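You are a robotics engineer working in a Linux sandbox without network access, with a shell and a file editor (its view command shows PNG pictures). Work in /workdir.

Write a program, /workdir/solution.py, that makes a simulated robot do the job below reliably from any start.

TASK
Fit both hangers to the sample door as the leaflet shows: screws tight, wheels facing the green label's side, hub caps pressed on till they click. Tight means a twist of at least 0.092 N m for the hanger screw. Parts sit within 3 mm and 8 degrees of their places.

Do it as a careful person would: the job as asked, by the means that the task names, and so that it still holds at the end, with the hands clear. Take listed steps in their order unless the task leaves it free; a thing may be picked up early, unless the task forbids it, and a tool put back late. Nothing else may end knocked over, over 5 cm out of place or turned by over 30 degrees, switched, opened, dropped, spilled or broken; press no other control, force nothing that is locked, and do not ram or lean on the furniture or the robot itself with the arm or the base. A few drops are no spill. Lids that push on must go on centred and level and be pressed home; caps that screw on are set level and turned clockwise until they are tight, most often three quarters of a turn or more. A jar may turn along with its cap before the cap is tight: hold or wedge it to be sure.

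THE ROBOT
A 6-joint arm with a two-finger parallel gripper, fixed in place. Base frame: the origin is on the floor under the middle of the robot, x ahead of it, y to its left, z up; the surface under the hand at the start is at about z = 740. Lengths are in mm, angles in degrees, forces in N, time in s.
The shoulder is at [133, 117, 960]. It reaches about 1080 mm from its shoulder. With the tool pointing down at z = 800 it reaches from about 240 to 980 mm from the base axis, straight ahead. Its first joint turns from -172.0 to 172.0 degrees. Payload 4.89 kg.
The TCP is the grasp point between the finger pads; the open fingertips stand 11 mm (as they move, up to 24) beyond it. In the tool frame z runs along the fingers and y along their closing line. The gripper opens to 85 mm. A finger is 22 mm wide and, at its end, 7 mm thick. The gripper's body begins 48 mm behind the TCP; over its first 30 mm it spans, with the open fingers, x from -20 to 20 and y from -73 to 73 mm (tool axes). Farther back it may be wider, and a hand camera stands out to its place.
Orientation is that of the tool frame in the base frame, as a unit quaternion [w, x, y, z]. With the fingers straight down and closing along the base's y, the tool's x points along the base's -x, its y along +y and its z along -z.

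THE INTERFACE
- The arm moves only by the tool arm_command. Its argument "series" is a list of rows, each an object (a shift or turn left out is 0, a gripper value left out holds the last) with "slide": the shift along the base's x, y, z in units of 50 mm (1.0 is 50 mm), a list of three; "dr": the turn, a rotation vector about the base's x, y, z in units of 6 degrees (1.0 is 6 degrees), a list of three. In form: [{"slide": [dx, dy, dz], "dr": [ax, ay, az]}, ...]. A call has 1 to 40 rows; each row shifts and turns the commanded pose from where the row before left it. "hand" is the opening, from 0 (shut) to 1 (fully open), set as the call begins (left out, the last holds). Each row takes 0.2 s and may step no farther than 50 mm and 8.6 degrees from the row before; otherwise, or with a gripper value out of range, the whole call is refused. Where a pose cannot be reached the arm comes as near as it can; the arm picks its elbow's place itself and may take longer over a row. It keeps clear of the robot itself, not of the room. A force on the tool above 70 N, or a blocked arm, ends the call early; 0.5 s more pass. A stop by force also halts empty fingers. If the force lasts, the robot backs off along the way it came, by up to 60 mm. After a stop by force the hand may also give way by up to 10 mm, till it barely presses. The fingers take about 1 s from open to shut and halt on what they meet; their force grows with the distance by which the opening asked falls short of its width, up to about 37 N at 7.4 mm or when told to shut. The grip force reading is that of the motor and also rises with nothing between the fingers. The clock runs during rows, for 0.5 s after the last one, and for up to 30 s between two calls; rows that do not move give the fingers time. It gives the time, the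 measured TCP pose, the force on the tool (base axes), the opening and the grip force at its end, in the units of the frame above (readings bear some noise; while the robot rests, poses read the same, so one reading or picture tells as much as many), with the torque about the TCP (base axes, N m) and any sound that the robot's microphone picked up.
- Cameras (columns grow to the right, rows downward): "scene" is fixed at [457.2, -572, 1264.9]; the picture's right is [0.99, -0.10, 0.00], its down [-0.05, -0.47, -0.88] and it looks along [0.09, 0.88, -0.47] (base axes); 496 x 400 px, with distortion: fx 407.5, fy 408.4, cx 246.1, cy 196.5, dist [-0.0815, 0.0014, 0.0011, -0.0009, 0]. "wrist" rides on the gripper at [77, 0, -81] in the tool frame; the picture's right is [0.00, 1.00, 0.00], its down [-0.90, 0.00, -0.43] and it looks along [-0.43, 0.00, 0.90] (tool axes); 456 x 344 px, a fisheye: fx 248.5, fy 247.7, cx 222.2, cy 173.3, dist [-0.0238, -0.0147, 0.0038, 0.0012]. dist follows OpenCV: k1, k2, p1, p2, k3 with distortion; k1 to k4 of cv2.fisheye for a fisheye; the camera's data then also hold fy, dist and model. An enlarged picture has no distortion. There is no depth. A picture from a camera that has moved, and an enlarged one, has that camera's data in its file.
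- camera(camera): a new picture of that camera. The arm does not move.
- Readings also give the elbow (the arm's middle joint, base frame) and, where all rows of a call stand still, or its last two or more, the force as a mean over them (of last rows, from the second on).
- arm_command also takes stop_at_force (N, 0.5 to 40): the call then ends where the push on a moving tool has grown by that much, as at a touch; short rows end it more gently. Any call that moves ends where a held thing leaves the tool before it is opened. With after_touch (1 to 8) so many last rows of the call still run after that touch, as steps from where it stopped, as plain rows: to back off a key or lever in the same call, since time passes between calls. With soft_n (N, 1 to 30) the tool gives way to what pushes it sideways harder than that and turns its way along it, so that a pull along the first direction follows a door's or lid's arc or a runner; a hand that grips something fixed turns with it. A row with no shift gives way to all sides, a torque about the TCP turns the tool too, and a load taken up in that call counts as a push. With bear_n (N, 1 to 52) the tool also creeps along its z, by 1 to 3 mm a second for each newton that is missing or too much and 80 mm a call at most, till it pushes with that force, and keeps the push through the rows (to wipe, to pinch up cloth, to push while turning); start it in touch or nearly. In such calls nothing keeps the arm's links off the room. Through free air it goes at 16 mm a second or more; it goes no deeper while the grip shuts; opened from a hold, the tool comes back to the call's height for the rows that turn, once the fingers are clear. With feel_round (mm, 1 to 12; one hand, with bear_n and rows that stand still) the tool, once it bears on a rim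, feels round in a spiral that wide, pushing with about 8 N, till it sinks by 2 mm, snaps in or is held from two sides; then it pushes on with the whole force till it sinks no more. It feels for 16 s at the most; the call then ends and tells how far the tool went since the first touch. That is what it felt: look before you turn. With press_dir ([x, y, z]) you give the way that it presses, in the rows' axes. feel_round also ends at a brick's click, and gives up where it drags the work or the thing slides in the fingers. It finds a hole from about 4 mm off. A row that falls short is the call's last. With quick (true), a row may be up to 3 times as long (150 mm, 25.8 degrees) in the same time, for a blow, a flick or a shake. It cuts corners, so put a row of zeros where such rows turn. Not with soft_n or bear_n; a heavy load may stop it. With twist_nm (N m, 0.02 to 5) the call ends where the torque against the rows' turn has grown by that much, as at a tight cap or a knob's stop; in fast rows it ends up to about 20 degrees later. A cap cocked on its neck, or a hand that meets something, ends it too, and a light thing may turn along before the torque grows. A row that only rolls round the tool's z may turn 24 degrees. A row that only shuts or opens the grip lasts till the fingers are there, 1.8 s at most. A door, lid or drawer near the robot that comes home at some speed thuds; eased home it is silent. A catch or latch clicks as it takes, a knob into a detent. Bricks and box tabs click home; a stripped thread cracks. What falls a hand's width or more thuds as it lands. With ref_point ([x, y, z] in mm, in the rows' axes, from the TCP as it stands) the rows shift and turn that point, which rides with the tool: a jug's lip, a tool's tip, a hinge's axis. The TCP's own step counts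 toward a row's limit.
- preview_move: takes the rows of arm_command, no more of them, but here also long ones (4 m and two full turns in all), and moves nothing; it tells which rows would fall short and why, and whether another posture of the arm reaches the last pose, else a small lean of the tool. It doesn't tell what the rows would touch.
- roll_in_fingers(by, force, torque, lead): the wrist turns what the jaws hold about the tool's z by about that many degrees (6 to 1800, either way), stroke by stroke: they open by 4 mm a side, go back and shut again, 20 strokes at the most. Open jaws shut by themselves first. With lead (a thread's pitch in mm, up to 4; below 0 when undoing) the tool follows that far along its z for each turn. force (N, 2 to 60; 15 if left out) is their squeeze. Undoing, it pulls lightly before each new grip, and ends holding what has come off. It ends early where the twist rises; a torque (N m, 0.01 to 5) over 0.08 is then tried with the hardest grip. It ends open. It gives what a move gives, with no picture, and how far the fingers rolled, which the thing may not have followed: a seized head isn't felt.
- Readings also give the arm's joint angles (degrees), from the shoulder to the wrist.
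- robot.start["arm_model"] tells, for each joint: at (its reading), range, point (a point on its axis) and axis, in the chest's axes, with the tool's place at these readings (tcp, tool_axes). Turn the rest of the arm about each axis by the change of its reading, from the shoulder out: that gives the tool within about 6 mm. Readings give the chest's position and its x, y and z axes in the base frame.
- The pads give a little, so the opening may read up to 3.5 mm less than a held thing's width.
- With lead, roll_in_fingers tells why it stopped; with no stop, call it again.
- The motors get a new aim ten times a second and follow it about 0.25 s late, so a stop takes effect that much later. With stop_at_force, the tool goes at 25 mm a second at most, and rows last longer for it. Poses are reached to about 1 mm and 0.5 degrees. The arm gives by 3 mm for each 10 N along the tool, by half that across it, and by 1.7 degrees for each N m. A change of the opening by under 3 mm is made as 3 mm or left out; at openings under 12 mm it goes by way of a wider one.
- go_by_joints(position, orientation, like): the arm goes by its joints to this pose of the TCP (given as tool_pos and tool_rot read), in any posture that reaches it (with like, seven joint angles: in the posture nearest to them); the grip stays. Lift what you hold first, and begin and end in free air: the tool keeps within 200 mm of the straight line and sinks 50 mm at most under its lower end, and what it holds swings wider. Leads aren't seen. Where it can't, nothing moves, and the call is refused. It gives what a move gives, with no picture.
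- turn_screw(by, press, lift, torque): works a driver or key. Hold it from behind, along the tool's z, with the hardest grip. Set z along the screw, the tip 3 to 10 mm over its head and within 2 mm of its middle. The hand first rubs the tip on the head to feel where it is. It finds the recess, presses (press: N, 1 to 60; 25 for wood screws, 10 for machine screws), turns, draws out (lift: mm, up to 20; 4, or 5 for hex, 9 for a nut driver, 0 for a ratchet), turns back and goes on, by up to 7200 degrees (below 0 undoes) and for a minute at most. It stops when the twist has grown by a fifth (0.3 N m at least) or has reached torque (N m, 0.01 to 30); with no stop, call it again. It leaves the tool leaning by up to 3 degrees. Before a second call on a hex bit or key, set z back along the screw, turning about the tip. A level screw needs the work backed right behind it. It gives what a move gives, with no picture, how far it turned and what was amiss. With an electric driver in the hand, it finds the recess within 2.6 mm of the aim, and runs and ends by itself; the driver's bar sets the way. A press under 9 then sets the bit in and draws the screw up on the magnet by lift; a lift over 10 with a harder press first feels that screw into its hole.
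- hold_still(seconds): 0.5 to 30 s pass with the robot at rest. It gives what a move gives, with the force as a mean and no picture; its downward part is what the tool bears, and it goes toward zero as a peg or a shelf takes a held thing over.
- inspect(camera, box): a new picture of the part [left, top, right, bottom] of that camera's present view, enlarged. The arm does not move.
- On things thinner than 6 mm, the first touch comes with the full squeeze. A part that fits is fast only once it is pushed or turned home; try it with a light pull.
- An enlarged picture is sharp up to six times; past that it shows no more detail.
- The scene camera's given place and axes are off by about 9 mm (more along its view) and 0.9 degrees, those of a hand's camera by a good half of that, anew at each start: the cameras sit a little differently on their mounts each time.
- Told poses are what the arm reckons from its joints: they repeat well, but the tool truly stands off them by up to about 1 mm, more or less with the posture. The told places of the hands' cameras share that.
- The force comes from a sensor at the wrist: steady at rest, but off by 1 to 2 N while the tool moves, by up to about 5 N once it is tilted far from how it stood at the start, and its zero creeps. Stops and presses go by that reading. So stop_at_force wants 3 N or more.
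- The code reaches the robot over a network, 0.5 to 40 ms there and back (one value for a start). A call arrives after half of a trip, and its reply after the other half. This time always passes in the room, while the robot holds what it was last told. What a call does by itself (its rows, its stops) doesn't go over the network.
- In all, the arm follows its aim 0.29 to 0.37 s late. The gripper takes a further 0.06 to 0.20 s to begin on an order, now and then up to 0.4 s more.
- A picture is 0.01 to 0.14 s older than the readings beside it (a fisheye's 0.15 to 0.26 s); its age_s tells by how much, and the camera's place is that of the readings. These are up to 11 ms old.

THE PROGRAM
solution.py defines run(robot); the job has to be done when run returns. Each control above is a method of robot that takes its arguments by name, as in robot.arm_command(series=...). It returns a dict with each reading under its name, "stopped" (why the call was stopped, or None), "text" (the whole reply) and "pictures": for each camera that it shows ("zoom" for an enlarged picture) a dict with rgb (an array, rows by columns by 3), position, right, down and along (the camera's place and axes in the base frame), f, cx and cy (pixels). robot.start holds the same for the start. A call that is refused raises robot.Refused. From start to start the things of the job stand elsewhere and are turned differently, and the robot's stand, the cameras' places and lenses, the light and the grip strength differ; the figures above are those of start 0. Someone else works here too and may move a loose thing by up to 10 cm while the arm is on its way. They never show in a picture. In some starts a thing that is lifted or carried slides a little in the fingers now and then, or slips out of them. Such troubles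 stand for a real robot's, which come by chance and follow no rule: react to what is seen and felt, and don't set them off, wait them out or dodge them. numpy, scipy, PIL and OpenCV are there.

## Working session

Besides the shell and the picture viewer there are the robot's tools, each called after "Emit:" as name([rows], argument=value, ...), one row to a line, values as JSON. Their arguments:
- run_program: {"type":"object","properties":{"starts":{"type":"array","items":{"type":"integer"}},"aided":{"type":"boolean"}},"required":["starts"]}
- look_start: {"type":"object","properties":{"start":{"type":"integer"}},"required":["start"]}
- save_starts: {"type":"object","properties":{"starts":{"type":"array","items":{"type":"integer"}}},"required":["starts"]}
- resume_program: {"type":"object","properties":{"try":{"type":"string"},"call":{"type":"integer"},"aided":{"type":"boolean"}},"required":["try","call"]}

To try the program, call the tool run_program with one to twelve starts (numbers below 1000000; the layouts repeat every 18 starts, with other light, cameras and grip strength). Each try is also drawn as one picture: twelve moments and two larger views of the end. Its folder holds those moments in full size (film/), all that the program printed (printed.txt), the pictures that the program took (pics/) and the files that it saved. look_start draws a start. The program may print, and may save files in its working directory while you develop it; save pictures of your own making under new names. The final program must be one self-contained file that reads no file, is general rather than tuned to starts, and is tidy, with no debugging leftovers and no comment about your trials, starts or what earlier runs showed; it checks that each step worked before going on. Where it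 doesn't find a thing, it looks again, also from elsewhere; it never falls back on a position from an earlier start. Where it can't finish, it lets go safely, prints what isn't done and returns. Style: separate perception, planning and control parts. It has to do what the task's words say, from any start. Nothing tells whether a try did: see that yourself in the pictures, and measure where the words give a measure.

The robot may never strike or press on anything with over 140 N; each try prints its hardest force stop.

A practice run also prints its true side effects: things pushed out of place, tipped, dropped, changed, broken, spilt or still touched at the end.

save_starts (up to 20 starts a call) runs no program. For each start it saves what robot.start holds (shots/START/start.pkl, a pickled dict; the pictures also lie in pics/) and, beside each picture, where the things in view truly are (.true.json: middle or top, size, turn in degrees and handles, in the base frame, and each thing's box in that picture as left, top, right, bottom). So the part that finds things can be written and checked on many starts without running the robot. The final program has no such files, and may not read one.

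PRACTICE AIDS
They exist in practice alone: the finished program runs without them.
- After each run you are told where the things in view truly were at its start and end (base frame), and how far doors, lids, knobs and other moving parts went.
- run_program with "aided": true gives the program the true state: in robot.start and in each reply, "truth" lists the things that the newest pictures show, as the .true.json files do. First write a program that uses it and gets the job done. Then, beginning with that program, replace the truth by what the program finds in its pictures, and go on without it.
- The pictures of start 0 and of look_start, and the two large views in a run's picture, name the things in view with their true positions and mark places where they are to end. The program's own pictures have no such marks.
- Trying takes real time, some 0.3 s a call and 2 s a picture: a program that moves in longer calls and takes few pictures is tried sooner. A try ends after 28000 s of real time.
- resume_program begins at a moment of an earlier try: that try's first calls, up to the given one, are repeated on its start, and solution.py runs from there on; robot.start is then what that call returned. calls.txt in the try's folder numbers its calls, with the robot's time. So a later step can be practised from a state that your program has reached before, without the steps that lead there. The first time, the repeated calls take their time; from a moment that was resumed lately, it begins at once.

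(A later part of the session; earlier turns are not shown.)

```bash
cd /workdir && wc -l src/*.py dev/*.py dev/*.sh && cat src/a_geometry.py src/b_parts.py
```

```text
  161 src/a_geometry.py
   59 src/b_parts.py
  207 src/c_fit.py
   45 src/d_scene.py
  241 src/e_plan.py
  169 src/f_control.py
   28 dev/ba1.py
   53 dev/base.py
   18 dev/dh.py
   47 dev/dims.py
   12 dev/e1.py
   21 dev/e2.py
   18 dev/e3.py
   24 dev/e4.py
   19 dev/lib.py
    5 dev/m1.py
    9 dev/m2.py
   29 dev/m3.py
   23 dev/m4.py
   12 dev/m5.py
    8 dev/m6.py
   13 dev/mont.py
   32 dev/off.py
    6 dev/vm.py
   22 dev/x1.py
    8 dev/x10.py
   31 dev/x11.py
   43 dev/x12.py
   17 dev/x13.py
   18 dev/x14.py
   16 dev/x15.py
   12 dev/x16.py
   20 dev/x17.py
    9 dev/x2.py
   19 dev/x3.py
    9 dev/x4.py
   11 dev/x5.py
   12 dev/x6.py
   21 dev/x7.py
   23 dev/x8.py
   30 dev/x9.py
   98 dev/xh.py
    2 dev/mk.sh
    2 dev/mk2.sh
 1682 total
import itertools

import cv2
import numpy as np
from scipy import ndimage
from scipy.optimize import least_squares
from scipy.spatial import ConvexHull
from scipy.spatial.transform import Rotation

# =====================================================================================
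# Geometry: poses are 4 x 4 matrices, lengths mm, angles degrees
# =====================================================================================

X, Y, Z = np.eye(3)
DOWN = np.diag([-1.0, 1.0, -1.0])


def unit(v):
    v = np.asarray(v, float)
    return v / np.maximum(np.linalg.norm(v, axis=-1, keepdims=True), 1e-12)


def norm(v):
    return float(np.linalg.norm(v))


def rot(axis, degrees):
    return Rotation.from_rotvec(unit(axis) * np.radians(degrees)).as_matrix()


def turn_vector(R):
    return np.degrees(Rotation.from_matrix(R[:3, :3]).as_rotvec())


def pose(p=(0, 0, 0), R=None):
    T = np.eye(4)
    T[:3, 3] = p
    if R is not None:
        T[:3, :3] = R
    return T


def turned(axis, degrees):
    return pose(R=rot(axis, degrees))


def small_pose(x):
    """The pose for a shift x[:3] and a rotation vector x[3:6]."""
    return pose(x[:3], Rotation.from_rotvec(np.radians(x[3:6])).as_matrix())


def inv(T):
    return pose(-T[:3, :3].T @ T[:3, 3], T[:3, :3].T)


def carry(T, points):
    return np.asarray(points, float) @ T[:3, :3].T + T[:3, 3]


def shifted(T, d):
    return pose(T[:3, 3] + d, T[:3, :3])


def blend(A, B, t):
    w = turn_vector(B[:3, :3] @ A[:3, :3].T)
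    return pose(A[:3, 3] + t * (B[:3, 3] - A[:3, 3]), small_pose(np.r_[0, 0, 0, t * w])[:3, :3] @ A[:3, :3])


def angle_between(a, b):
    return float(np.degrees(np.arccos(np.clip(unit(a) @ unit(b), -1, 1))))


def swing(a, b):
    """The shortest rotation that takes direction a to direction b."""
    axis = np.cross(a, b)
    if norm(axis) < 1e-9:
        axis = np.cross(a, X if abs(unit(a)[0]) < 0.9 else Y)
    return rot(axis, angle_between(a, b))


def heading(v):
    return float(np.degrees(np.arctan2(v[1], v[0])))


def wrap(degrees):
    return (degrees + 180.0) % 360.0 - 180.0


def box(x, y, z):
    """Corners of a box; each argument is a (low, high) pair or a half width."""
    spans = [(-s, s) if np.isscalar(s) else s for s in (x, y, z)]
    return np.array(list(itertools.product(*spans)), float)


def ring(r, z, at=(0, 0), n=36):
    a = np.arange(n) * 2 * np.pi / n
    return np.c_[at[0] + r * np.cos(a), at[1] + r * np.sin(a), np.full(n, float(z))]


def lathe(*profile, n=36):
    return np.vstack([ring(r, z, n=n) for r, z in profile])


def frame(hx, hy, z, at=(0, 0)):
    return np.array([[-hx, -hy, z], [hx, -hy, z], [hx, hy, z], [-hx, hy, z]], float) + [at[0], at[1], 0]


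class Shape:
    """A union of convex solids, with sample points along its edges and along marks on its faces."""

    def __init__(self, solids, marks=(), step=1.0):
        self.solids, self.planes, samples = [], [], []
        for corners in solids:
            hull = ConvexHull(corners)
            self.solids.append(corners[hull.vertices])
            self.planes.append(np.unique(hull.equations.round(5), axis=0))
            normals = hull.equations[:, :3]
            for i, others in enumerate(hull.neighbors):
                for k, j in enumerate(others):
                    bend = normals[i] @ normals[j]
                    if j > i and bend < 0.99999:
                        a, b = corners[np.delete(hull.simplices[i], k)]
                        samples += self._along(a, b, normals[i], normals[j], bend < 0.9, step)
        for outline, normal in marks:
            for a, b in zip(outline, np.roll(outline, -1, axis=0)):
                samples += self._along(a, b, normal, normal, True, step)
        table = np.array(samples)
        self.points, self.tangents, self.n1, self.n2 = (table[:, i:i + 3] for i in (0, 3, 6, 9))
        self.sharp, self.lengths = table[:, 12] > 0, table[:, 13]
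        self.corners = np.vstack(self.solids)
        self.middle = (self.corners.min(0) + self.corners.max(0)) / 2
        self.radius = float(np.linalg.norm(self.corners - self.middle, axis=1).max())

    @staticmethod
    def _along(a, b, n1, n2, sharp, step):
        length = norm(b - a)
        n = max(1, round(length / step))
        return [np.r_[a + (b - a) * (i + 0.5) / n, (b - a) / length, n1, n2, sharp, length / n] for i in range(n)]

    def hides(self, points, eye, margin=-0.15):
        """Which points (own frame) have this shape between them and the eye."""
        hidden = np.zeros(len(points), bool)
        for planes in self.planes:
            height = points @ planes[:, :3].T + planes[:, 3] - margin
            rate = (eye - points) @ planes[:, :3].T
            t = -height / np.where(np.abs(rate) < 1e-9, 1e-9, rate)
            enter = np.where(rate <= -1e-9, t, 0).max(1)
            leave = np.where(rate > -1e-9, t, 1).min(1)
            hidden |= np.maximum(enter, 0) < np.minimum(leave, 1)
        return hidden

    def visible(self, eye):
        """Indices of the edge samples that show from the eye (own frame)."""
        to_eye = eye - self.points
        f1, f2 = (to_eye * self.n1).sum(1) > 0, (to_eye * self.n2).sum(1) > 0
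        index = np.flatnonzero((f1 != f2) | (self.sharp & f1))
        return index[~self.hides(self.points[index], eye)]

    def distance(self, points):
        """A lower bound of the distance of each point (own frame) from the shape."""
        return np.min([(points @ p[:, :3].T + p[:, 3]).max(1) for p in self.planes], axis=0)


# =====================================================================================
# The things of the job
# =====================================================================================

TABLE = 740.0

# The door has its origin midway between the floors of its recesses, x along it and y toward the label's side.
DOOR_HEIGHT = 101.8
RECESSES, HOLES = (115.0, -115.0), (28.0, -28.0)
LABEL = np.array([[x, 17.5, z] for x, z in ((-45, -52.8), (45, -52.8), (45, -26.8), (-45, -26.8))])
DOOR = Shape([box(180, 17.5, (-96, 3))],
             [(LABEL, Y)] + [(frame(38.5, 13.5, 3, (x, 0)), Z) for x in RECESSES]
             + [(ring(2.6, 0, (x + dx, 0), 18), Z) for x in RECESSES for dx in HOLES], step=1.5)
DOOR_FEET = Shape([box(x, y, (-DOOR_HEIGHT, z)) for x in ((110, 150), (-150, -110)) for y, z in ((55, -97.5), (22, -56))]
                  + [lathe((5, -98), (5, -94), n=8) + [x, y, 0] for x in (-130, 130) for y in (-42, 42)], step=4)

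# A leaflet has its origin at the middle of its foot and leans back, away from y.
LEAFLET_LEAN = pose([0, 0, 1], rot(X, 29.6))
LEAFLET = Shape([carry(LEAFLET_LEAN, box(210, (-1.5, 0), (0, 301)))], step=6)

BRACKET = Shape([box(38, 13, (0, 3)), box(13, 7.5, (3, 27))],
                [(frame(10, 4.5, 27), Z)] + [(ring(3.15, z, (x, 0), 18), n) for x in (-28, 28) for z, n in ((3, Z), (0, -Z))])
POST = Shape([np.vstack([lathe((9.5, 0), (9.5, 8)), box(9.5, (-43, 0), (0, 8)), box(8.5, (-44, 0), (1, 7))]),
              lathe((6.5, 8), (6.5, 12.2)), lathe((4, 12.2), (4, 22.4)), lathe((2.8, 22.4), (2.8, 28), (1.8, 30))])
WHEEL = Shape([lathe((15.1, 0), (17, 2.2), (17, 7.8), (15.1, 10))], [(ring(4.35, 10), Z), (ring(4.35, 0), -Z)])
CAP = Shape([lathe((8, 0), (8, 9.8), (6.8, 11))])
SCREW = Shape([lathe((4.6, 0), (4.6, 2.9), (2.9, 4.1), n=24), lathe((2.45, 0), (2.45, -14.7), (1.6, -16), n=24)], step=0.6)


def rounded_box(half, low, high, r):
    """Corners of an upright square bar with rounded edges."""
    quarter = np.radians([0, 22.5, 45, 67.5, 90])
    ball = np.array([(np.cos(a) * np.cos(b), np.sin(a) * np.cos(b), np.sin(b)) for a in quarter for b in quarter]) * r
    corners = [(ball + [half - r, half - r, 0]) * [sx, sy, sz] + [0, 0, z]
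               for sx in (-1, 1) for sy in (-1, 1) for sz, z in ((-1, low + r), (1, high - r))]
    return np.unique(np.vstack(corners).round(4), axis=0)


# The driver has its origin at the tip, and the red end of its way bar along x.
DRIVER_LENGTH = 220.0
BIT = Shape([lathe((0.6, 0), (2.4, 3.5), (2.4, 14), n=16), lathe((3, 16), (3, 86), n=16)], step=1.5)
DRIVER = Shape([rounded_box(20.7, 114, DRIVER_LENGTH, 5.5), lathe((6, 86), (14, 95), (14, 114), n=24), box((-21, 31), 3.5, (99, 106.5)), *BIT.solids],
               [(frame(*half, DRIVER_LENGTH), Z) for half in ((5.2, 1.2), (1.2, 5.2))], step=1.5)
TOOL_BLOCK = Shape([box(35, 52.5, (0, 70))], [(ring(4.8, 70, n=20), Z)], step=1.5)


def finger_reach(opening):
    """How far the fingertips stand beyond the TCP."""
    return float(np.sqrt(57.5 ** 2 - ((opening - 11) / 2) ** 2) - 33.3)


def finger_boxes(opening):
    """Pad, pad holder and knuckle of both fingers, as spans in the tool frame."""
    tip, y = finger_reach(opening), opening / 2
    one = [((-11, 11), (y, y + 7.5), (tip - 37.5, tip)), ((-7.5, 7.5), (y + 7, y + 14), (tip - 40, tip - 6.5)),
           ((-14, 14), (y + 1, y + 24), (tip - 58, tip - 38.5))]
    return one + [(x, (-y[1], -y[0]), z) for x, y, z in one]
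```

```bash
cd /workdir && cat src/c_fit.py src/d_scene.py
```

```text
# =====================================================================================
# Perception: pictures and the fitting of shapes to their edges
# =====================================================================================

def camera_pose(picture):
    axes = np.c_[picture["right"], picture["down"], picture["along"]]
    return pose(picture["position"], Rotation.from_matrix(axes).as_matrix())


def lens_pixels(picture, local):
    """Pixels of points given in the camera's own axes, with the lens's distortion."""
    x, y, z = np.atleast_2d(local).T
    k = picture.get("dist", np.zeros(5))
    if picture.get("model") == "fisheye":
        r = np.maximum(np.hypot(x, y), 1e-9)
        t = np.arctan2(r, z)
        scale = t * (1 + k[0] * t ** 2 + k[1] * t ** 4 + k[2] * t ** 6 + k[3] * t ** 8) / r
    else:
        z = np.maximum(z, 1e-6)
        r2 = np.minimum((x * x + y * y) / (z * z), 2.0)
        scale = (1 + k[0] * r2 + k[1] * r2 ** 2) / z
    return np.c_[picture["f"] * x * scale + picture["cx"], picture.get("fy", picture["f"]) * y * scale + picture["cy"]]


class View:
    """An undistorted picture, the camera's pose, and the things known to stand in its way."""

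    def __init__(self, picture, tool, mount, blockers=()):
        self.rgb = np.ascontiguousarray(picture["rgb"], dtype=np.uint8)
        self.tool, self.T = tool, tool @ mount
        self.f, self.centre = picture["f"], np.array([picture["cx"], picture["cy"]])
        self.size = np.array(self.rgb.shape[1::-1])
        self.blockers = list(blockers)
        self._slopes = {}

    @property
    def eye(self):
        return self.T[:3, 3]

    def pixels(self, points):
        local = (np.asarray(points, float) - self.eye) @ self.T[:3, :3]
        return local[..., :2] / np.maximum(local[..., 2:], 1.0) * self.f + self.centre

    def rays(self, pixels):
        flat = (np.asarray(pixels, float) - self.centre) / self.f
        return np.concatenate([flat, np.ones_like(flat[..., :1])], axis=-1) @ self.T[:3, :3].T

    def on_level(self, pixels, z):
        rays = self.rays(pixels)
        return self.eye + rays * ((z - self.eye[2]) / np.minimum(rays[..., 2:], -1e-3))

    def scale(self, point):
        """Pixels for each mm at that point."""
        return self.f / max((point - self.eye) @ self.T[:3, 2], 1.0)

    def inside(self, pixels, margin=0):
        return ((pixels >= margin) & (pixels <= self.size - 1 - margin)).all(-1)

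    def blocked(self, points):
        hidden = np.zeros(len(points), bool)
        for shape, T, margin in self.blockers:
            back = inv(T)
            hidden |= shape.hides(carry(back, points), carry(back, self.eye), margin)
        return hidden

    def sample(self, image, pixels):
        pixels = np.asarray(pixels, np.float32)
        flat = pixels.reshape(-1, 2)
        padded = np.zeros((-(-len(flat) // 1024) * 1024 or 1024, 2), np.float32)
        padded[:len(flat)] = flat
        out = cv2.remap(image, padded.reshape(-1, 1024, 2), None, cv2.INTER_LINEAR, borderMode=cv2.BORDER_REPLICATE)
        return out.reshape(len(padded), -1)[:len(flat)].reshape(pixels.shape[:-1] + image.shape[2:])

    def slopes(self, blur):
        """Colour gradients in the log domain (scaled to the step's height), and their noise level."""
        if blur not in self._slopes:
            level = cv2.GaussianBlur(np.log(self.rgb.astype(np.float32) + 25), (0, 0), blur)
            grey = level.mean(2, keepdims=True)
            level = grey + 1.5 * (level - grey)
            gain = 2.5 * np.hypot(blur, 1.0) / 8 / np.sqrt(3)
            gx, gy = (cv2.Sobel(level, cv2.CV_32F, *d, scale=gain) for d in ((1, 0), (0, 1)))
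            self._slopes[blur] = gx, gy, float(np.median(np.sqrt((gx * gx + gy * gy).sum(2))))
        return self._slopes[blur]

    def edge_strength(self, pixels, normals, blur):
        """0 to 1: how clearly an edge with these normals passes through these pixels."""
        gx, gy, noise = self.slopes(blur)
        gx, gy = self.sample(gx, pixels), self.sample(gy, pixels)
        nx, ny = normals[..., :1].astype(np.float32), normals[..., 1:].astype(np.float32)
        across = np.sqrt(np.square(gx * nx + gy * ny).sum(-1))
        along = np.sqrt(np.square(gy * nx - gx * ny).sum(-1))
        step = np.maximum(across - along - 0.5 * noise, 0)
        return step / (step + 0.05 + noise) * self.inside(pixels, 2)

    def outline(self, shape, T):
        """The edge samples of a shape that show here: own-frame points, pixels, normals and weights."""
        index = shape.visible(carry(inv(T), self.eye))
        index = index[~self.blocked(carry(T, shape.points[index]))]
        points = carry(T, shape.points[index])
        pixels = self.pixels(points)
        run = self.pixels(points + shape.tangents[index] @ T[:3, :3].T * shape.lengths[index, None]) - pixels
        keep = self.inside(pixels, 3)
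        normals = unit(run[keep, ::-1] * [1, -1])
        return shape.points[index[keep]], pixels[keep], normals, np.linalg.norm(run[keep], axis=1)

    def silhouette(self, shape, T, grow=0):
        mask = np.zeros(self.rgb.shape[:2], np.uint8)
        for solid in shape.solids:
            points = carry(T, solid)
            if ((points - self.eye) @ self.T[:3, 2]).max() > 1:
                corners = np.clip(self.pixels(points), -3e4, 3e4).round().astype(np.int32)
                cv2.fillConvexPoly(mask, cv2.convexHull(corners), 1)
        return grown(mask, grow)


def grown(mask, pixels):
    """The mask widened by so many pixels, or narrowed where negative."""
    mask = mask.astype(np.uint8)
    if pixels > 0:
        return cv2.distanceTransform(1 - mask, cv2.DIST_L2, 3) <= pixels
    if pixels < 0:
        return cv2.distanceTransform(mask, cv2.DIST_L2, 3) > -pixels
    return mask > 0


def match_edges(view, shape, T, reach):
    """For each edge sample, the likeliest picture edge within reach (mm) across it."""
    points, pixels, normals, lengths = view.outline(shape, T)
    scale = view.scale(carry(T, shape.middle))
    span = max(reach * scale, 2.0)
    steps = np.arange(-np.ceil(span) - 1, np.ceil(span) + 1.5)
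    blur = 1.0 if span < 8 else 1.6
    profile = view.edge_strength(pixels[:, None] + steps[:, None] * normals[:, None], normals[:, None], blur)
    before, here, after = profile[:, :-2], profile[:, 1:-1], profile[:, 2:]
    merit = here * (here >= before) * (here > after) * np.exp(-(steps[1:-1] / span) ** 2)
    best = merit.argmax(1) if len(points) else np.zeros(0, int)
    a, b, c = (v[np.arange(len(best)), best] for v in (before, here, after))
    offset = steps[1:-1][best] + np.clip(0.5 * (a - c) / np.minimum(a - 2 * b + c, -1e-6), -0.5, 0.5)
    found = merit.max(1, initial=0) > 0.05
    weights = b * lengths / scale
    return points[found], (pixels + offset[:, None] * normals)[found], normals[found], weights[found], scale


def edge_misfit(view, T, matches):
    points, targets, normals, _, scale = matches
    return ((view.pixels(carry(T, points)) - targets) * normals).sum(1) / scale


def edge_score(views, shape, T):
    """Mean strength of the picture's edges along the shape's outline, and that outline's length in mm."""
    total = length = 0.0
    for view in views:
        _, pixels, normals, lengths = view.outline(shape, T)
        scale = view.scale(carry(T, shape.middle))
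        steps = np.array([-1.0, 0.0, 1.0]) * max(0.7, 0.12 * scale)
        near = pixels[:, None] + steps[:, None] * normals[:, None]
        total += view.edge_strength(near, normals[:, None], 1.0).max(1, initial=0) @ lengths / scale
        length += lengths.sum() / scale
    return total / max(length, 1e-6), length


def fit_pose(views, shape, T, spread, axes=np.eye(3), reaches=(2.0, 1.2, 0.7, 0.4, 0.3)):
    """Refine a pose. spread: how far it may plausibly shift along and turn about the given axes."""
    spread = np.asarray(spread, float)
    free = np.flatnonzero(spread > 0)
    pivot = pose(carry(T, shape.middle), axes)
    local = inv(pivot) @ T

    def at(x):
        return pivot @ small_pose(x) @ local

    x = np.zeros(6)
    for reach in reaches:
        matches = [match_edges(view, shape, at(x), reach) for view in views]
        weights = np.concatenate([m[3] for m in matches])
        if len(weights) < 6:
            break

        def misfit(x):
            moved = at(x)
            return np.concatenate([edge_misfit(view, moved, m) for view, m in zip(views, matches)])

        slope = np.array([misfit(x + 0.01 * np.eye(6)[i]) - misfit(x) for i in free]).T / 0.01
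        for _ in range(4):
            error = misfit(x)
            w = weights / (1 + (error / (0.35 * reach)) ** 2) / 0.3 ** 2
            prior = 1 / spread[free] ** 2
            x[free] -= np.linalg.solve((slope.T * w) @ slope + np.diag(prior), slope.T @ (w * error) + prior * x[free])
    return at(x)


def slide_search(view, shape, T, u, v, reach, step):
    """The best shift of a pose along two directions, by the strength of the edges met, and its score."""
    _, pixels, normals, lengths = view.outline(shape, T)
    if len(pixels) < 6:
        return T, 0.0
    thin = slice(None, None, max(1, len(pixels) // 110))
    pixels, normals, lengths = pixels[thin], normals[thin], lengths[thin]
    middle = carry(T, shape.middle)
    ticks = [np.arange(-(r // step), r // step + 1) * step for r in np.broadcast_to(reach, 2)]
    shifts = (ticks[0][:, None, None] * u + ticks[1][None, :, None] * v).reshape(-1, 3)
    moves = view.pixels(middle + shifts) - view.pixels(middle)
    blur = float(np.clip(round(0.5 * step * view.scale(middle)), 1, 4))
    scores = view.edge_strength(pixels + moves[:, None], normals[None], blur) @ lengths / lengths.sum()
    return shifted(T, shifts[scores.argmax()]), float(scores.max())


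# =====================================================================================
# Perception: finding the things
# =====================================================================================

def tints(view):
    """Log colour channels, balanced so that the picture's greys come out equal."""
    level = np.log(cv2.GaussianBlur(view.rgb, (0, 0), 0.8).astype(np.float32) + 12)
    tint = level - level.mean(2, keepdims=True)
    flat = tint[::4, ::4].reshape(-1, 3)
    cast = np.zeros(3)
    for _ in range(3):
        off = np.linalg.norm(flat - cast, axis=1)
        cast = np.median(flat[off <= np.median(off)], axis=0)
    return np.moveaxis(level - cast.astype(np.float32), 2, 0)


def patches(mask, join, least):
    """The pixels (column, row) of each connected patch of a mask, the largest first."""
    count, labels = cv2.connectedComponents(grown(mask, join).astype(np.uint8))
    found = [np.argwhere((labels == i) & mask)[:, ::-1].astype(float) for i in range(1, count)]
    return sorted((pixels for pixels in found if len(pixels) >= least), key=len, reverse=True)


def green_labels(view, table):
    """Rough door poses for the green patches that could be its label."""
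    red, green, blue = tints(view)
    for pixels in patches((green - red > 0.07) & (green - blue > 0.02) & (2 * green - red - blue > 0.17), 2, 15)[:6]:
        spots = view.on_level(pixels, table + DOOR_HEIGHT + LABEL[:, 2].mean())[:, :2]
        middle = spots.mean(0)
        along = np.linalg.svd(spots - middle, full_matrices=False)[2][0]
        if 55 < np.ptp(spots @ along) < 150 and norm(middle) < 1200:
            yaw = heading(along) + 180 * (rot(Z, heading(along))[:2, 1] @ (view.eye[:2] - middle) < 0)
            yield pose([*middle, table + DOOR_HEIGHT], rot(Z, yaw)) @ pose([0, -17.5, 0])


def find_door(view, table):
    """The door's pose, or None."""
    for guess in green_labels(view, table):
        tries = [slide_search(view, DOOR, guess @ turned(Z, turn), X, Y, 15, 2.5) for turn in np.arange(-15, 16, 1.5)]
        T = fit_pose([view], DOOR, max(tries, key=lambda found: found[1])[0], (10, 10, 5, 0, 0, 3), reaches=(8, 5, 3, 2))
        if edge_score([view], DOOR, T)[0] > 0.4:
            return T
    return None
```

```bash
cd /workdir && cat src/e_plan.py src/f_control.py
```

```text
# =====================================================================================
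# Planning: the arm's joints, clearances and routes
# =====================================================================================

def axis_turns(axis, degrees):
    return Rotation.from_rotvec(np.radians(degrees)[:, None] * axis).as_matrix()


class Kinematics:
    """Closed-form joints of the arm, elbow up and wrist as at the start."""

    def __init__(self, start):
        model = start["arm_model"]
        chest, axes = np.array(start["chest position"]), np.array(model["axis"])
        points = np.array(model["point"]) + chest
        self.foot = points[0]
        self.offsets = (points - self.foot) @ axes[1]
        flat = points - self.offsets[:, None] * axes[1]
        self.upper, self.fore = norm(flat[3] - flat[1]), norm(flat[4] - flat[3])
        self.neck = float((points[5] - points[6]) @ axes[5])
        self.hand = float((model["tcp"] + chest - points[5]) @ axes[6])
        self.limits = np.delete(np.array(model["range"]), 2, axis=0)

    def joints(self, poses):
        """Joint angles for each pose; not a number where it is out of reach."""
        tool_x, tool_z = poses[:, :3, 0], poses[:, :3, 2]
        centre = poses[:, :3, 3] - self.hand * tool_z - self.foot
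        with np.errstate(invalid="ignore", divide="ignore"):
            q1 = np.arctan2(centre[:, 1], centre[:, 0]) - np.arcsin(self.offsets[5] / np.hypot(*centre[:, :2].T))
            out, side = np.c_[np.cos(q1), np.sin(q1), 0 * q1], np.c_[-np.sin(q1), np.cos(q1), 0 * q1]
            roll = np.arcsin(-(tool_z * side).sum(1))
            pitch = np.arctan2(-(tool_z * out).sum(1), -tool_z[:, 2])
            neck = np.cos(pitch)[:, None] * out - np.sin(pitch)[:, None] * Z
            wrist = centre - self.neck * neck
            r, z = (wrist * out).sum(1), wrist[:, 2]
            q3 = np.arccos((r * r + z * z - self.upper ** 2 - self.fore ** 2) / (2 * self.upper * self.fore))
            q2 = np.arctan2(r, z) - np.arctan2(self.fore * np.sin(q3), self.upper + self.fore * np.cos(q3))
            q6 = np.arctan2((tool_x * np.cross(neck, tool_z)).sum(1), -(tool_x * neck).sum(1))
        return np.degrees(np.c_[q1, q2, q3, q2 + q3 - pitch, roll + np.pi / 2, q6])

    @staticmethod
    def wrist_axes(q):
        return axis_turns(Z, q[:, 0]) @ axis_turns(Y, q[:, 1] + q[:, 2] - q[:, 3])

    def orientation(self, q):
        return self.wrist_axes(q) @ axis_turns(-X, q[:, 4] - 90) @ DOWN @ axis_turns(Z, q[:, 5])

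    def slack(self, q):
        """How many degrees each posture keeps from joint limits and from awkward postures."""
        room = np.minimum(q - self.limits[:, 0], self.limits[:, 1] - q).min(1)
        elbow_at_body = 2 * np.maximum(24 - q[:, 0], q[:, 1] + 13)
        awkward = np.min([q[:, 2] - 15, q[:, 4] - 15, 160 - q[:, 2], q[:, 3] + 20, 250 - q[:, 3], elbow_at_body], axis=0)
        return np.nan_to_num(np.minimum(room, awkward), nan=-90)

    def links(self, q):
        """Boxes round the upper arm, the forearm and two wrist housings."""
        turn = axis_turns(Z, q[:, 0])
        upper, fore, wrist = turn @ axis_turns(Y, q[:, 1]), turn @ axis_turns(Y, q[:, 1] + q[:, 2]), self.wrist_axes(q)
        elbow = self.foot + self.upper * upper[:, :, 2]
        end, side = elbow + self.fore * fore[:, :, 2], turn[:, :, 1]
        centres = [(self.foot + elbow) / 2 + self.offsets[1] * side, (elbow + end) / 2 + self.offsets[3] * side,
                   end + 30 * side, end + self.offsets[5] * side + 15 * wrist[:, :, 0]]
        halves = [(60, 65, self.upper / 2 + 60), (48, 55, self.fore / 2 + 42), (45, 75, 45), (75, 45, 45)]
        return np.stack(centres, 1), np.stack([upper, fore, wrist, wrist], 1), np.array(halves, float)


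class Boxes:
    """A set of oriented boxes."""

    def __init__(self, centres=(), axes=(), halves=()):
        self.centres, self.halves = np.reshape(centres, (-1, 3)), np.reshape(halves, (-1, 3))
        self.axes = np.reshape(axes, (-1, 3, 3))

    @staticmethod
    def round(*clouds, grow=0.0):
        low, high = (np.array([f(c, axis=0) for c in clouds]) for f in (np.min, np.max))
        return Boxes((low + high) / 2, [np.eye(3)] * len(clouds), (high - low) / 2 + grow)

    def at(self, T):
        return Boxes(carry(T, self.centres), T[:3, :3] @ self.axes, self.halves)

    def __add__(self, other):
        return Boxes(*(np.concatenate([getattr(self, k), getattr(other, k)]) for k in ("centres", "axes", "halves")))

    def gaps(self, centres, axes, halves, far=40.0):
        """For each of the given boxes, a lower bound of its distance from this set (far at the most)."""
        local = np.einsum("noi,oij->noj", centres[:, None] - self.centres, self.axes)
        rough = np.linalg.norm(np.maximum(np.abs(local) - self.halves, 0), axis=2) - np.linalg.norm(halves, axis=1)[:, None]
        n, o = np.nonzero(rough < far)
        C = np.swapaxes(self.axes[o], 1, 2) @ axes[n]
        A, t, mine, theirs = np.abs(C), local[n, o], self.halves[o], halves[n]
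        gap = np.maximum((np.abs(t) - mine - np.einsum("mij,mj->mi", A, theirs)).max(1),
                         (np.abs(np.einsum("mij,mi->mj", C, t)) - theirs - np.einsum("mij,mi->mj", A, mine)).max(1))
        a, b = [1, 2, 0], [2, 0, 1]
        apart = (np.abs(t[:, b, None] * C[:, a] - t[:, a, None] * C[:, b]) - mine[:, a, None] * A[:, b] - mine[:, b, None] * A[:, a]
                 - theirs[:, None, a] * A[:, :, b] - theirs[:, None, b] * A[:, :, a])
        length = np.sqrt(np.maximum(1 - C * C, 1e-9))
        gap = np.maximum(gap, np.where(length > 0.02, apart / length, -far).max((1, 2)))
        out = np.full(len(centres), far)
        np.minimum.at(out, n, gap)
        return out

    def hide(self, points, eye):
        """Which points have one of the boxes between them and the eye."""
        start = np.einsum("noi,oij->noj", points[:, None] - self.centres, self.axes)
        run = np.einsum("noi,oij->noj", np.broadcast_to((eye - points)[:, None], start.shape), self.axes)
        run = np.where(np.abs(run) < 1e-9, 1e-9, run)
        a, b = (-self.halves - start) / run, (self.halves - start) / run
        return (np.maximum(np.minimum(a, b).max(2), 0) < np.minimum(np.maximum(a, b).min(2), 1)).any(1)


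def hand_boxes(opening):
    """The fingers, the gripper's body, the camera and the last wrist link, in the tool frame."""
    width = 62 + 11 * opening / 85
    links = [box(20, width, (-95, -45)), box(20, min(width, opening / 2 + 38), (-45, finger_reach(opening) - 54))]
    body = [box(38, 38, (-200, -92)), box((-56, -32), 17, (-127, -88)), box((63, 103), 14, (-124, -84)),
            box((35, 70), 8, (-132, -100)), box(42, 42, (-300, -200))]
    return Boxes.round(*(box(*spans) for spans in finger_boxes(opening))) + Boxes.round(*links, grow=1) + Boxes.round(*body, grow=4)


class Planner:
    """Knows what stands in the room, and finds poses and routes that keep clear of it."""

    def __init__(self, kinematics, table):
        self.kinematics, self.table = kinematics, table
        self.things = {"stand": Boxes.round(box((-300, 175), 200, (0, 810)), box((-100, 190), 200, (810, 1030)))}

    def obstacles(self, without=()):
        return sum((boxes for name, boxes in self.things.items() if name not in without), Boxes())

    def clearance(self, poses, body, without=(), table_margin=0.0):
        """For each tool pose, the least gap between the arm with this body and the room; negative out of reach."""
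        poses = np.reshape(poses, (-1, 4, 4))
        q = self.kinematics.joints(poses)
        ok = self.kinematics.slack(q) > 2
        out = np.full(len(poses), -99.0)
        if not ok.any():
            return out
        poses, n = poses[ok], int(ok.sum())
        centres = np.einsum("nij,bj->nbi", poses[:, :3, :3], body.centres) + poses[:, None, :3, 3]
        hand = centres, poses[:, None, :3, :3] @ body.axes, body.halves
        least = []
        for (centres, axes, halves), skip, spare in ((hand, without, 0), (self.kinematics.links(q[ok]), ("stand",), 8)):
            halves = np.broadcast_to(halves, centres.shape)
            gaps = self.obstacles(skip).gaps(centres.reshape(-1, 3), axes.reshape(-1, 3, 3), halves.reshape(-1, 3))
            height = centres[..., 2] - (np.abs(axes[..., 2, :]) * halves).sum(2) - self.table
            least += [gaps.reshape(n, -1).min(1) - spare, height.min(1) - spare + (0 if spare else table_margin)]
        out[ok] = np.min(least, axis=0)
        return out

    def line(self, A, B, step=10.0):
        """Poses from A to B: the TCP on a straight line, the tool turned so that no joint passes its end."""
        qa, qb = self.kinematics.joints(np.array([A, B]))
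        if not np.isfinite([qa, qb]).all():
            return np.array([blend(A, B, t) for t in np.linspace(0, 1, 2 + int(norm(B[:3, 3] - A[:3, 3]) / step))])
        direct = norm(turn_vector(B @ inv(A)))
        around = norm(np.r_[(qb - qa)[4], (qb - qa)[5] - (qb - qa)[0], (qb - qa)[1:4] @ [1, 1, -1]])
        t = np.linspace(0, 1, 2 + int(max(norm(B[:3, 3] - A[:3, 3]), 3.9 * max(direct, around)) / step))[:, None]
        poses = np.tile(np.eye(4), (len(t), 1, 1))
        poses[:, :3, 3] = A[:3, 3] + t * (B[:3, 3] - A[:3, 3])
        if around < 150 and around < 1.3 * direct + 15:
            poses[:, :3, :3] = Rotation.from_rotvec(t * np.radians(turn_vector(B @ inv(A)))).as_matrix() @ A[:3, :3]
            if self.smooth(poses):
                return poses
        poses[:, :3, :3] = self.kinematics.orientation(qa + t * (qb - qa))
        return poses

    def smooth(self, poses):
        q = self.kinematics.joints(poses)
        return bool(np.isfinite(q).all() and np.abs(np.diff(q, axis=0)).max() < 20 and self.kinematics.slack(q).min() > 0)

    def ways(self, A, B):
        """Lists of corner poses between A and B, the lowest and shortest first."""
        def raised(T, z):
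            return pose([*T[:2, 3], max(z, T[2, 3])], T[:3, :3])

        def upright(T, z):
            q = self.kinematics.joints(T[None])
            q[:, 3], q[:, 4], q[:, 5] = q[:, 1] + q[:, 2], 90, np.clip(q[:, 5], -120, 120)
            return pose([*T[:2, 3], z], self.kinematics.orientation(np.nan_to_num(q))[0])

        yield []
        top = max(A[2, 3], B[2, 3])
        heights = [top] + [z for z in self.table + np.array([90, 130, 170, 210, 260, 310, 370, 440, 520]) if z > top + 10]
        for z in heights:
            yield [raised(A, z), raised(B, z)]
            yield [raised(A, z), pose(raised(B, z)[:3, 3], A[:3, :3]), raised(B, z)]
            yield [raised(A, z), pose(raised(A, z)[:3, 3], B[:3, :3]), raised(B, z)]
        for z in heights:
            yield [raised(A, z), upright(A, z), upright(B, z), raised(B, z)]
            backs = [shifted(T, -60 * T[:3, 2]) for T in (A, B)]
            yield [backs[0], raised(backs[0], z), raised(backs[1], z), backs[1]]
            yield [backs[0], upright(backs[0], z), upright(backs[1], z), backs[1]]
        chance = np.random.default_rng(0)
        for _ in range(60):
            z = chance.choice(heights)
            middle = upright(blend(A, B, chance.random()), z)
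            middle = pose(middle[:3, 3] + chance.normal(0, 120, 3) * [1, 1, 0], rot(Z, chance.normal(0, 40)) @ middle[:3, :3])
            yield [raised(A, chance.choice(heights)), middle, raised(B, chance.choice(heights))]

    def routes(self, A, B, body, without=(), margin=14.0):
        """Clear routes from A to B, each a list of straight legs (arrays of poses)."""
        ends = self.clearance([A, B], body, without)
        if ends[1] < 0:
            return
        for corners in self.ways(A, B):
            stops = [A] + [T for before, T in zip([A] + corners, corners + [B]) if not np.allclose(before, T, atol=1e-3)]
            legs = [self.line(*pair) for pair in zip(stops, stops[1:])]
            if not legs:
                yield []
                return
            poses = np.concatenate(legs)
            gone = np.r_[0, np.cumsum(np.linalg.norm(np.diff(poses[:, :3, 3], axis=0), axis=1))]
            wanted = np.minimum(margin, np.minimum(ends[0] + 0.15 * np.maximum(gone - 30, 0), ends[1] + 0.15 * np.maximum(gone[-1] - gone - 30, 0)))
            if self.smooth(poses) and (self.clearance(poses, body, without) >= wanted - 0.6).all():
                yield legs

    def viewpoints(self, point, radius, distance, mount, body, now, wish=Z, without=(), margin=18.0):
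        """Tool poses with a free view of a ball, the best first. wish: the direction to look from."""
        sides = [Z] + [rot(Z, a) @ rot(Y, t) @ Z for t in (12, 24, 36, 48, 60, 75) for a in range(0, 360, 30 if t < 30 else 20)]
        sides = np.array([unit(wish)] + sides)
        rim = point + np.vstack([ring(radius, 0, n=6), [0, 0, 0]])
        cameras, costs = [], []
        for side in sides:
            for farther in (1.0, 1.25, 1.55, 1.9):
                eye = point + distance * farther * side
                hidden = self.obstacles(without).hide(rim, eye)
                cameras += [pose(eye, swing(Z, side) @ DOWN)] * bool(not hidden[-1])
                costs += [angle_between(side, wish) / 14 + 4 * (farther - 1) + 0.8 * hidden.sum()] * bool(not hidden[-1])
        rolls = np.array([turned(Z, a) @ inv(mount) for a in range(0, 360, 20)])
        poses = (np.reshape(cameras, (-1, 1, 4, 4)) @ rolls).reshape(-1, 4, 4)
        q = self.kinematics.joints(poses)
        slack = self.kinematics.slack(q)
        effort = np.nan_to_num(np.abs(q - self.kinematics.joints(now[None]))).max(1)
        costs = np.repeat(costs, len(rolls)) + effort / 130 + np.maximum(25 - slack, 0) / 10 + 2 * (1 + poses[:, 2, 2])
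        order = [i for i in np.argsort(costs) if slack[i] > 6]
        for first in range(0, len(order), 200):
            batch = poses[order[first:first + 200]]
            yield from batch[self.clearance(batch, body) > margin]


# =====================================================================================
# Control: the arm and its camera
# =====================================================================================

class Setback(Exception):
    """A step did not work out."""


class Arm:
    """Moves by absolute poses and keeps the newest readings."""

    def __init__(self, robot):
        self.robot, self.now = robot, robot.start
        self.resting, self.sounds = True, []
        self.chance = np.random.default_rng(1)

    @property
    def T(self):
        w, x, y, z = self.now["tool_rot"]
        return pose(self.now["tool_pos"], Rotation.from_quat([x, y, z, w]).as_matrix())

    @property
    def p(self):
        return np.array(self.now["tool_pos"], float)

    @property
    def opening(self):
        return self.now["opening"]

    @property
    def force(self):
        return np.array(self.now.get("mean force", self.now["contact_force"]), float)

    def call(self, control, **arguments):
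        self.now = getattr(self.robot, control)(**arguments)
        self.resting = control == "hold_still"
        self.sounds += [line for line in self.now["text"].split("\n") if line.startswith("heard")]
        return self.now

    def heard(self, sound):
        return any(sound in line for line in self.sounds)

    def rest(self):
        if not self.resting:
            self.call("hold_still", seconds=0.5)

    @staticmethod
    def rows(A, B, step=40.0, turn_step=8.3):
        d, w = B[:3, 3] - A[:3, 3], turn_vector(B[:3, :3] @ A[:3, :3].T)
        n = int(max(1, np.ceil(norm(d) / step - 0.01), np.ceil(norm(w) / turn_step)))
        return [{"slide": (d / n / 50).tolist(), "dr": (w / n / 6).tolist()}] * n

    def send(self, rows, **options):
        """Run the rows; returns why they were stopped, or None."""
        for i in range(0, len(rows), 40):
            if self.call("arm_command", series=rows[i:i + 40], **options)["stopped"]:
                break
        return self.now["stopped"]

    def reaches(self, poses):
        """Whether the robot itself sees no hindrance on the way through these poses."""
        poses = [self.T, *poses[:-1:len(poses) // 38 + 1], poses[-1]]
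        rows = [row for A, B in zip(poses, poses[1:]) for row in self.rows(A, B, np.inf, np.inf)]
        return "short" not in self.robot.preview_move(series=rows)["text"]

    def go(self, *targets, step=30.0, **options):
        poses = [self.T, *targets]
        return self.send([row for A, B in zip(poses, poses[1:]) for row in self.rows(A, B, step)], **options)

    def shift(self, d, step=10.0, **options):
        return self.send(self.rows(np.eye(4), pose(d), step), **options)

    def set_opening(self, mm):
        self.send([{}], hand=float(np.clip(mm / 85, 0, 1)))

    def settle(self, T, way, point=(0, 0, 0), tolerance=0.25, tries=10):
        """Bring a point of the tool frame exactly to its place, across the way of approach.

        The joints skip very small steps, so each correction rides on a short move out and back."""
        for i in range(tries):
            error = carry(T, point) - carry(self.T, point)
            askew = turn_vector(T @ inv(self.T))
            if norm(error - (error @ way) * way) < tolerance + 0.015 * i and abs(error @ way) < 0.9 and norm(askew) < 0.55:
                return
            askew *= (0.6 if norm(askew) < 1.2 else 1.0) * (norm(askew) > 0.45)
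            error -= np.cross(np.radians(askew), self.T[:3, :3] @ point)
            error *= 0.45 if norm(error) < 1.3 else 0.9
            out = 2.5 * self.chance.choice([-1.0, 1.0], 3)
            out += (-3.0 - out @ way) * way
            if self.send(self.rows(np.eye(4), small_pose(np.r_[out + error, askew])) + [{}] + self.rows(np.eye(4), pose(-out))):
                raise Setback("the hand met something")

    def touch(self, way, distance, force=3.0, step=1.0):
        """Go along a way till something is felt, then rest. Returns whether something was."""
        stopped = self.shift(way * distance, step, stop_at_force=force)
        self.rest()
        return bool(stopped)


class Eye:
    """Takes enlarged pictures with the wrist camera."""

    def __init__(self, arm, start):
        self.arm, self.lens = arm, start["pictures"]["wrist"]
        self.told = inv(arm.T) @ camera_pose(self.lens)
        self.mount = self.told.copy()

    def look(self, point, radius, blockers=()):
        """A view of the ball of that radius round the point."""
        self.arm.rest()
        local = carry(inv(self.arm.T @ self.mount), point)
        rim = lens_pixels(self.lens, local + ring(radius, 0, n=12) @ swing(Z, local).T)
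        half = max(38.0, (rim.max(0) - rim.min(0)).max() / 2)
        return self.look_box((rim.max(0) + rim.min(0)) / 2, half, blockers)

    def look_box(self, centre, half, blockers=()):
        self.arm.rest()
        size = np.array(self.lens["rgb"].shape[1::-1])
        half = min(half, size.min() / 2)
        centre = np.clip(centre, half, size - half)
        bounds = [int(round(v)) for v in (*(centre - half), *(centre + half))]
        picture = self.arm.robot.inspect(camera="wrist", box=bounds)["pictures"]["zoom"]
        tool = pose(self.arm.p, camera_pose(picture)[:3, :3] @ self.told[:3, :3].T)
        fingers = Shape([box(*spans) for spans in finger_boxes(self.arm.opening)], step=100)
        return View(picture, tool, self.mount, [*blockers, (fingers, tool, 0.5)])

    def aimed(self, point, distance, R):
        """The tool pose, turned as R, that has the point on the camera's axis."""
        camera = pose(R=R) @ self.mount
        return pose(point - distance * camera[:3, 2] - camera[:3, 3], R)


class Rig:
    """The arm and its camera, moved along planned routes."""

    def __init__(self, robot):
        self.arm = Arm(robot)
        self.eye = Eye(self.arm, robot.start)
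        self.planner = Planner(Kinematics(robot.start), TABLE)
        self.load = Boxes()

    def body(self):
        return hand_boxes(self.arm.opening) + self.load

    def travel(self, T, without=()):
        """Go to a pose, slowly where things are near. Returns whether there was a route."""
        for legs in itertools.islice(self.planner.routes(self.arm.T, T, self.body(), without), 6):
            if legs and not self.arm.reaches(np.concatenate(legs)):
                continue
            rows = []
            for leg in legs:
                strides = np.clip(self.planner.clearance(leg, self.body(), without) // 11, 1, 3).astype(int)
                i = 0
                while i < len(leg) - 1:
                    j = min(i + strides[i:i + 4].min(), len(leg) - 1)
                    rows += self.arm.rows(leg[i], leg[j])
                    i = j
                rows.append({})
            if self.arm.send(rows) or norm(self.arm.p - T[:3, 3]) > 5:
                raise Setback("a move was cut short")
            return True
        return False

    def face(self, point, radius, distance, wish=Z, without=()):
        """Bring the camera to where it sees a ball. Returns whether there is such a place."""
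        places = self.planner.viewpoints(point, radius, distance, self.eye.mount, self.body(), self.arm.T, wish, without)
        return any(self.travel(T) for T in itertools.islice(places, 0, 60, 5))
```

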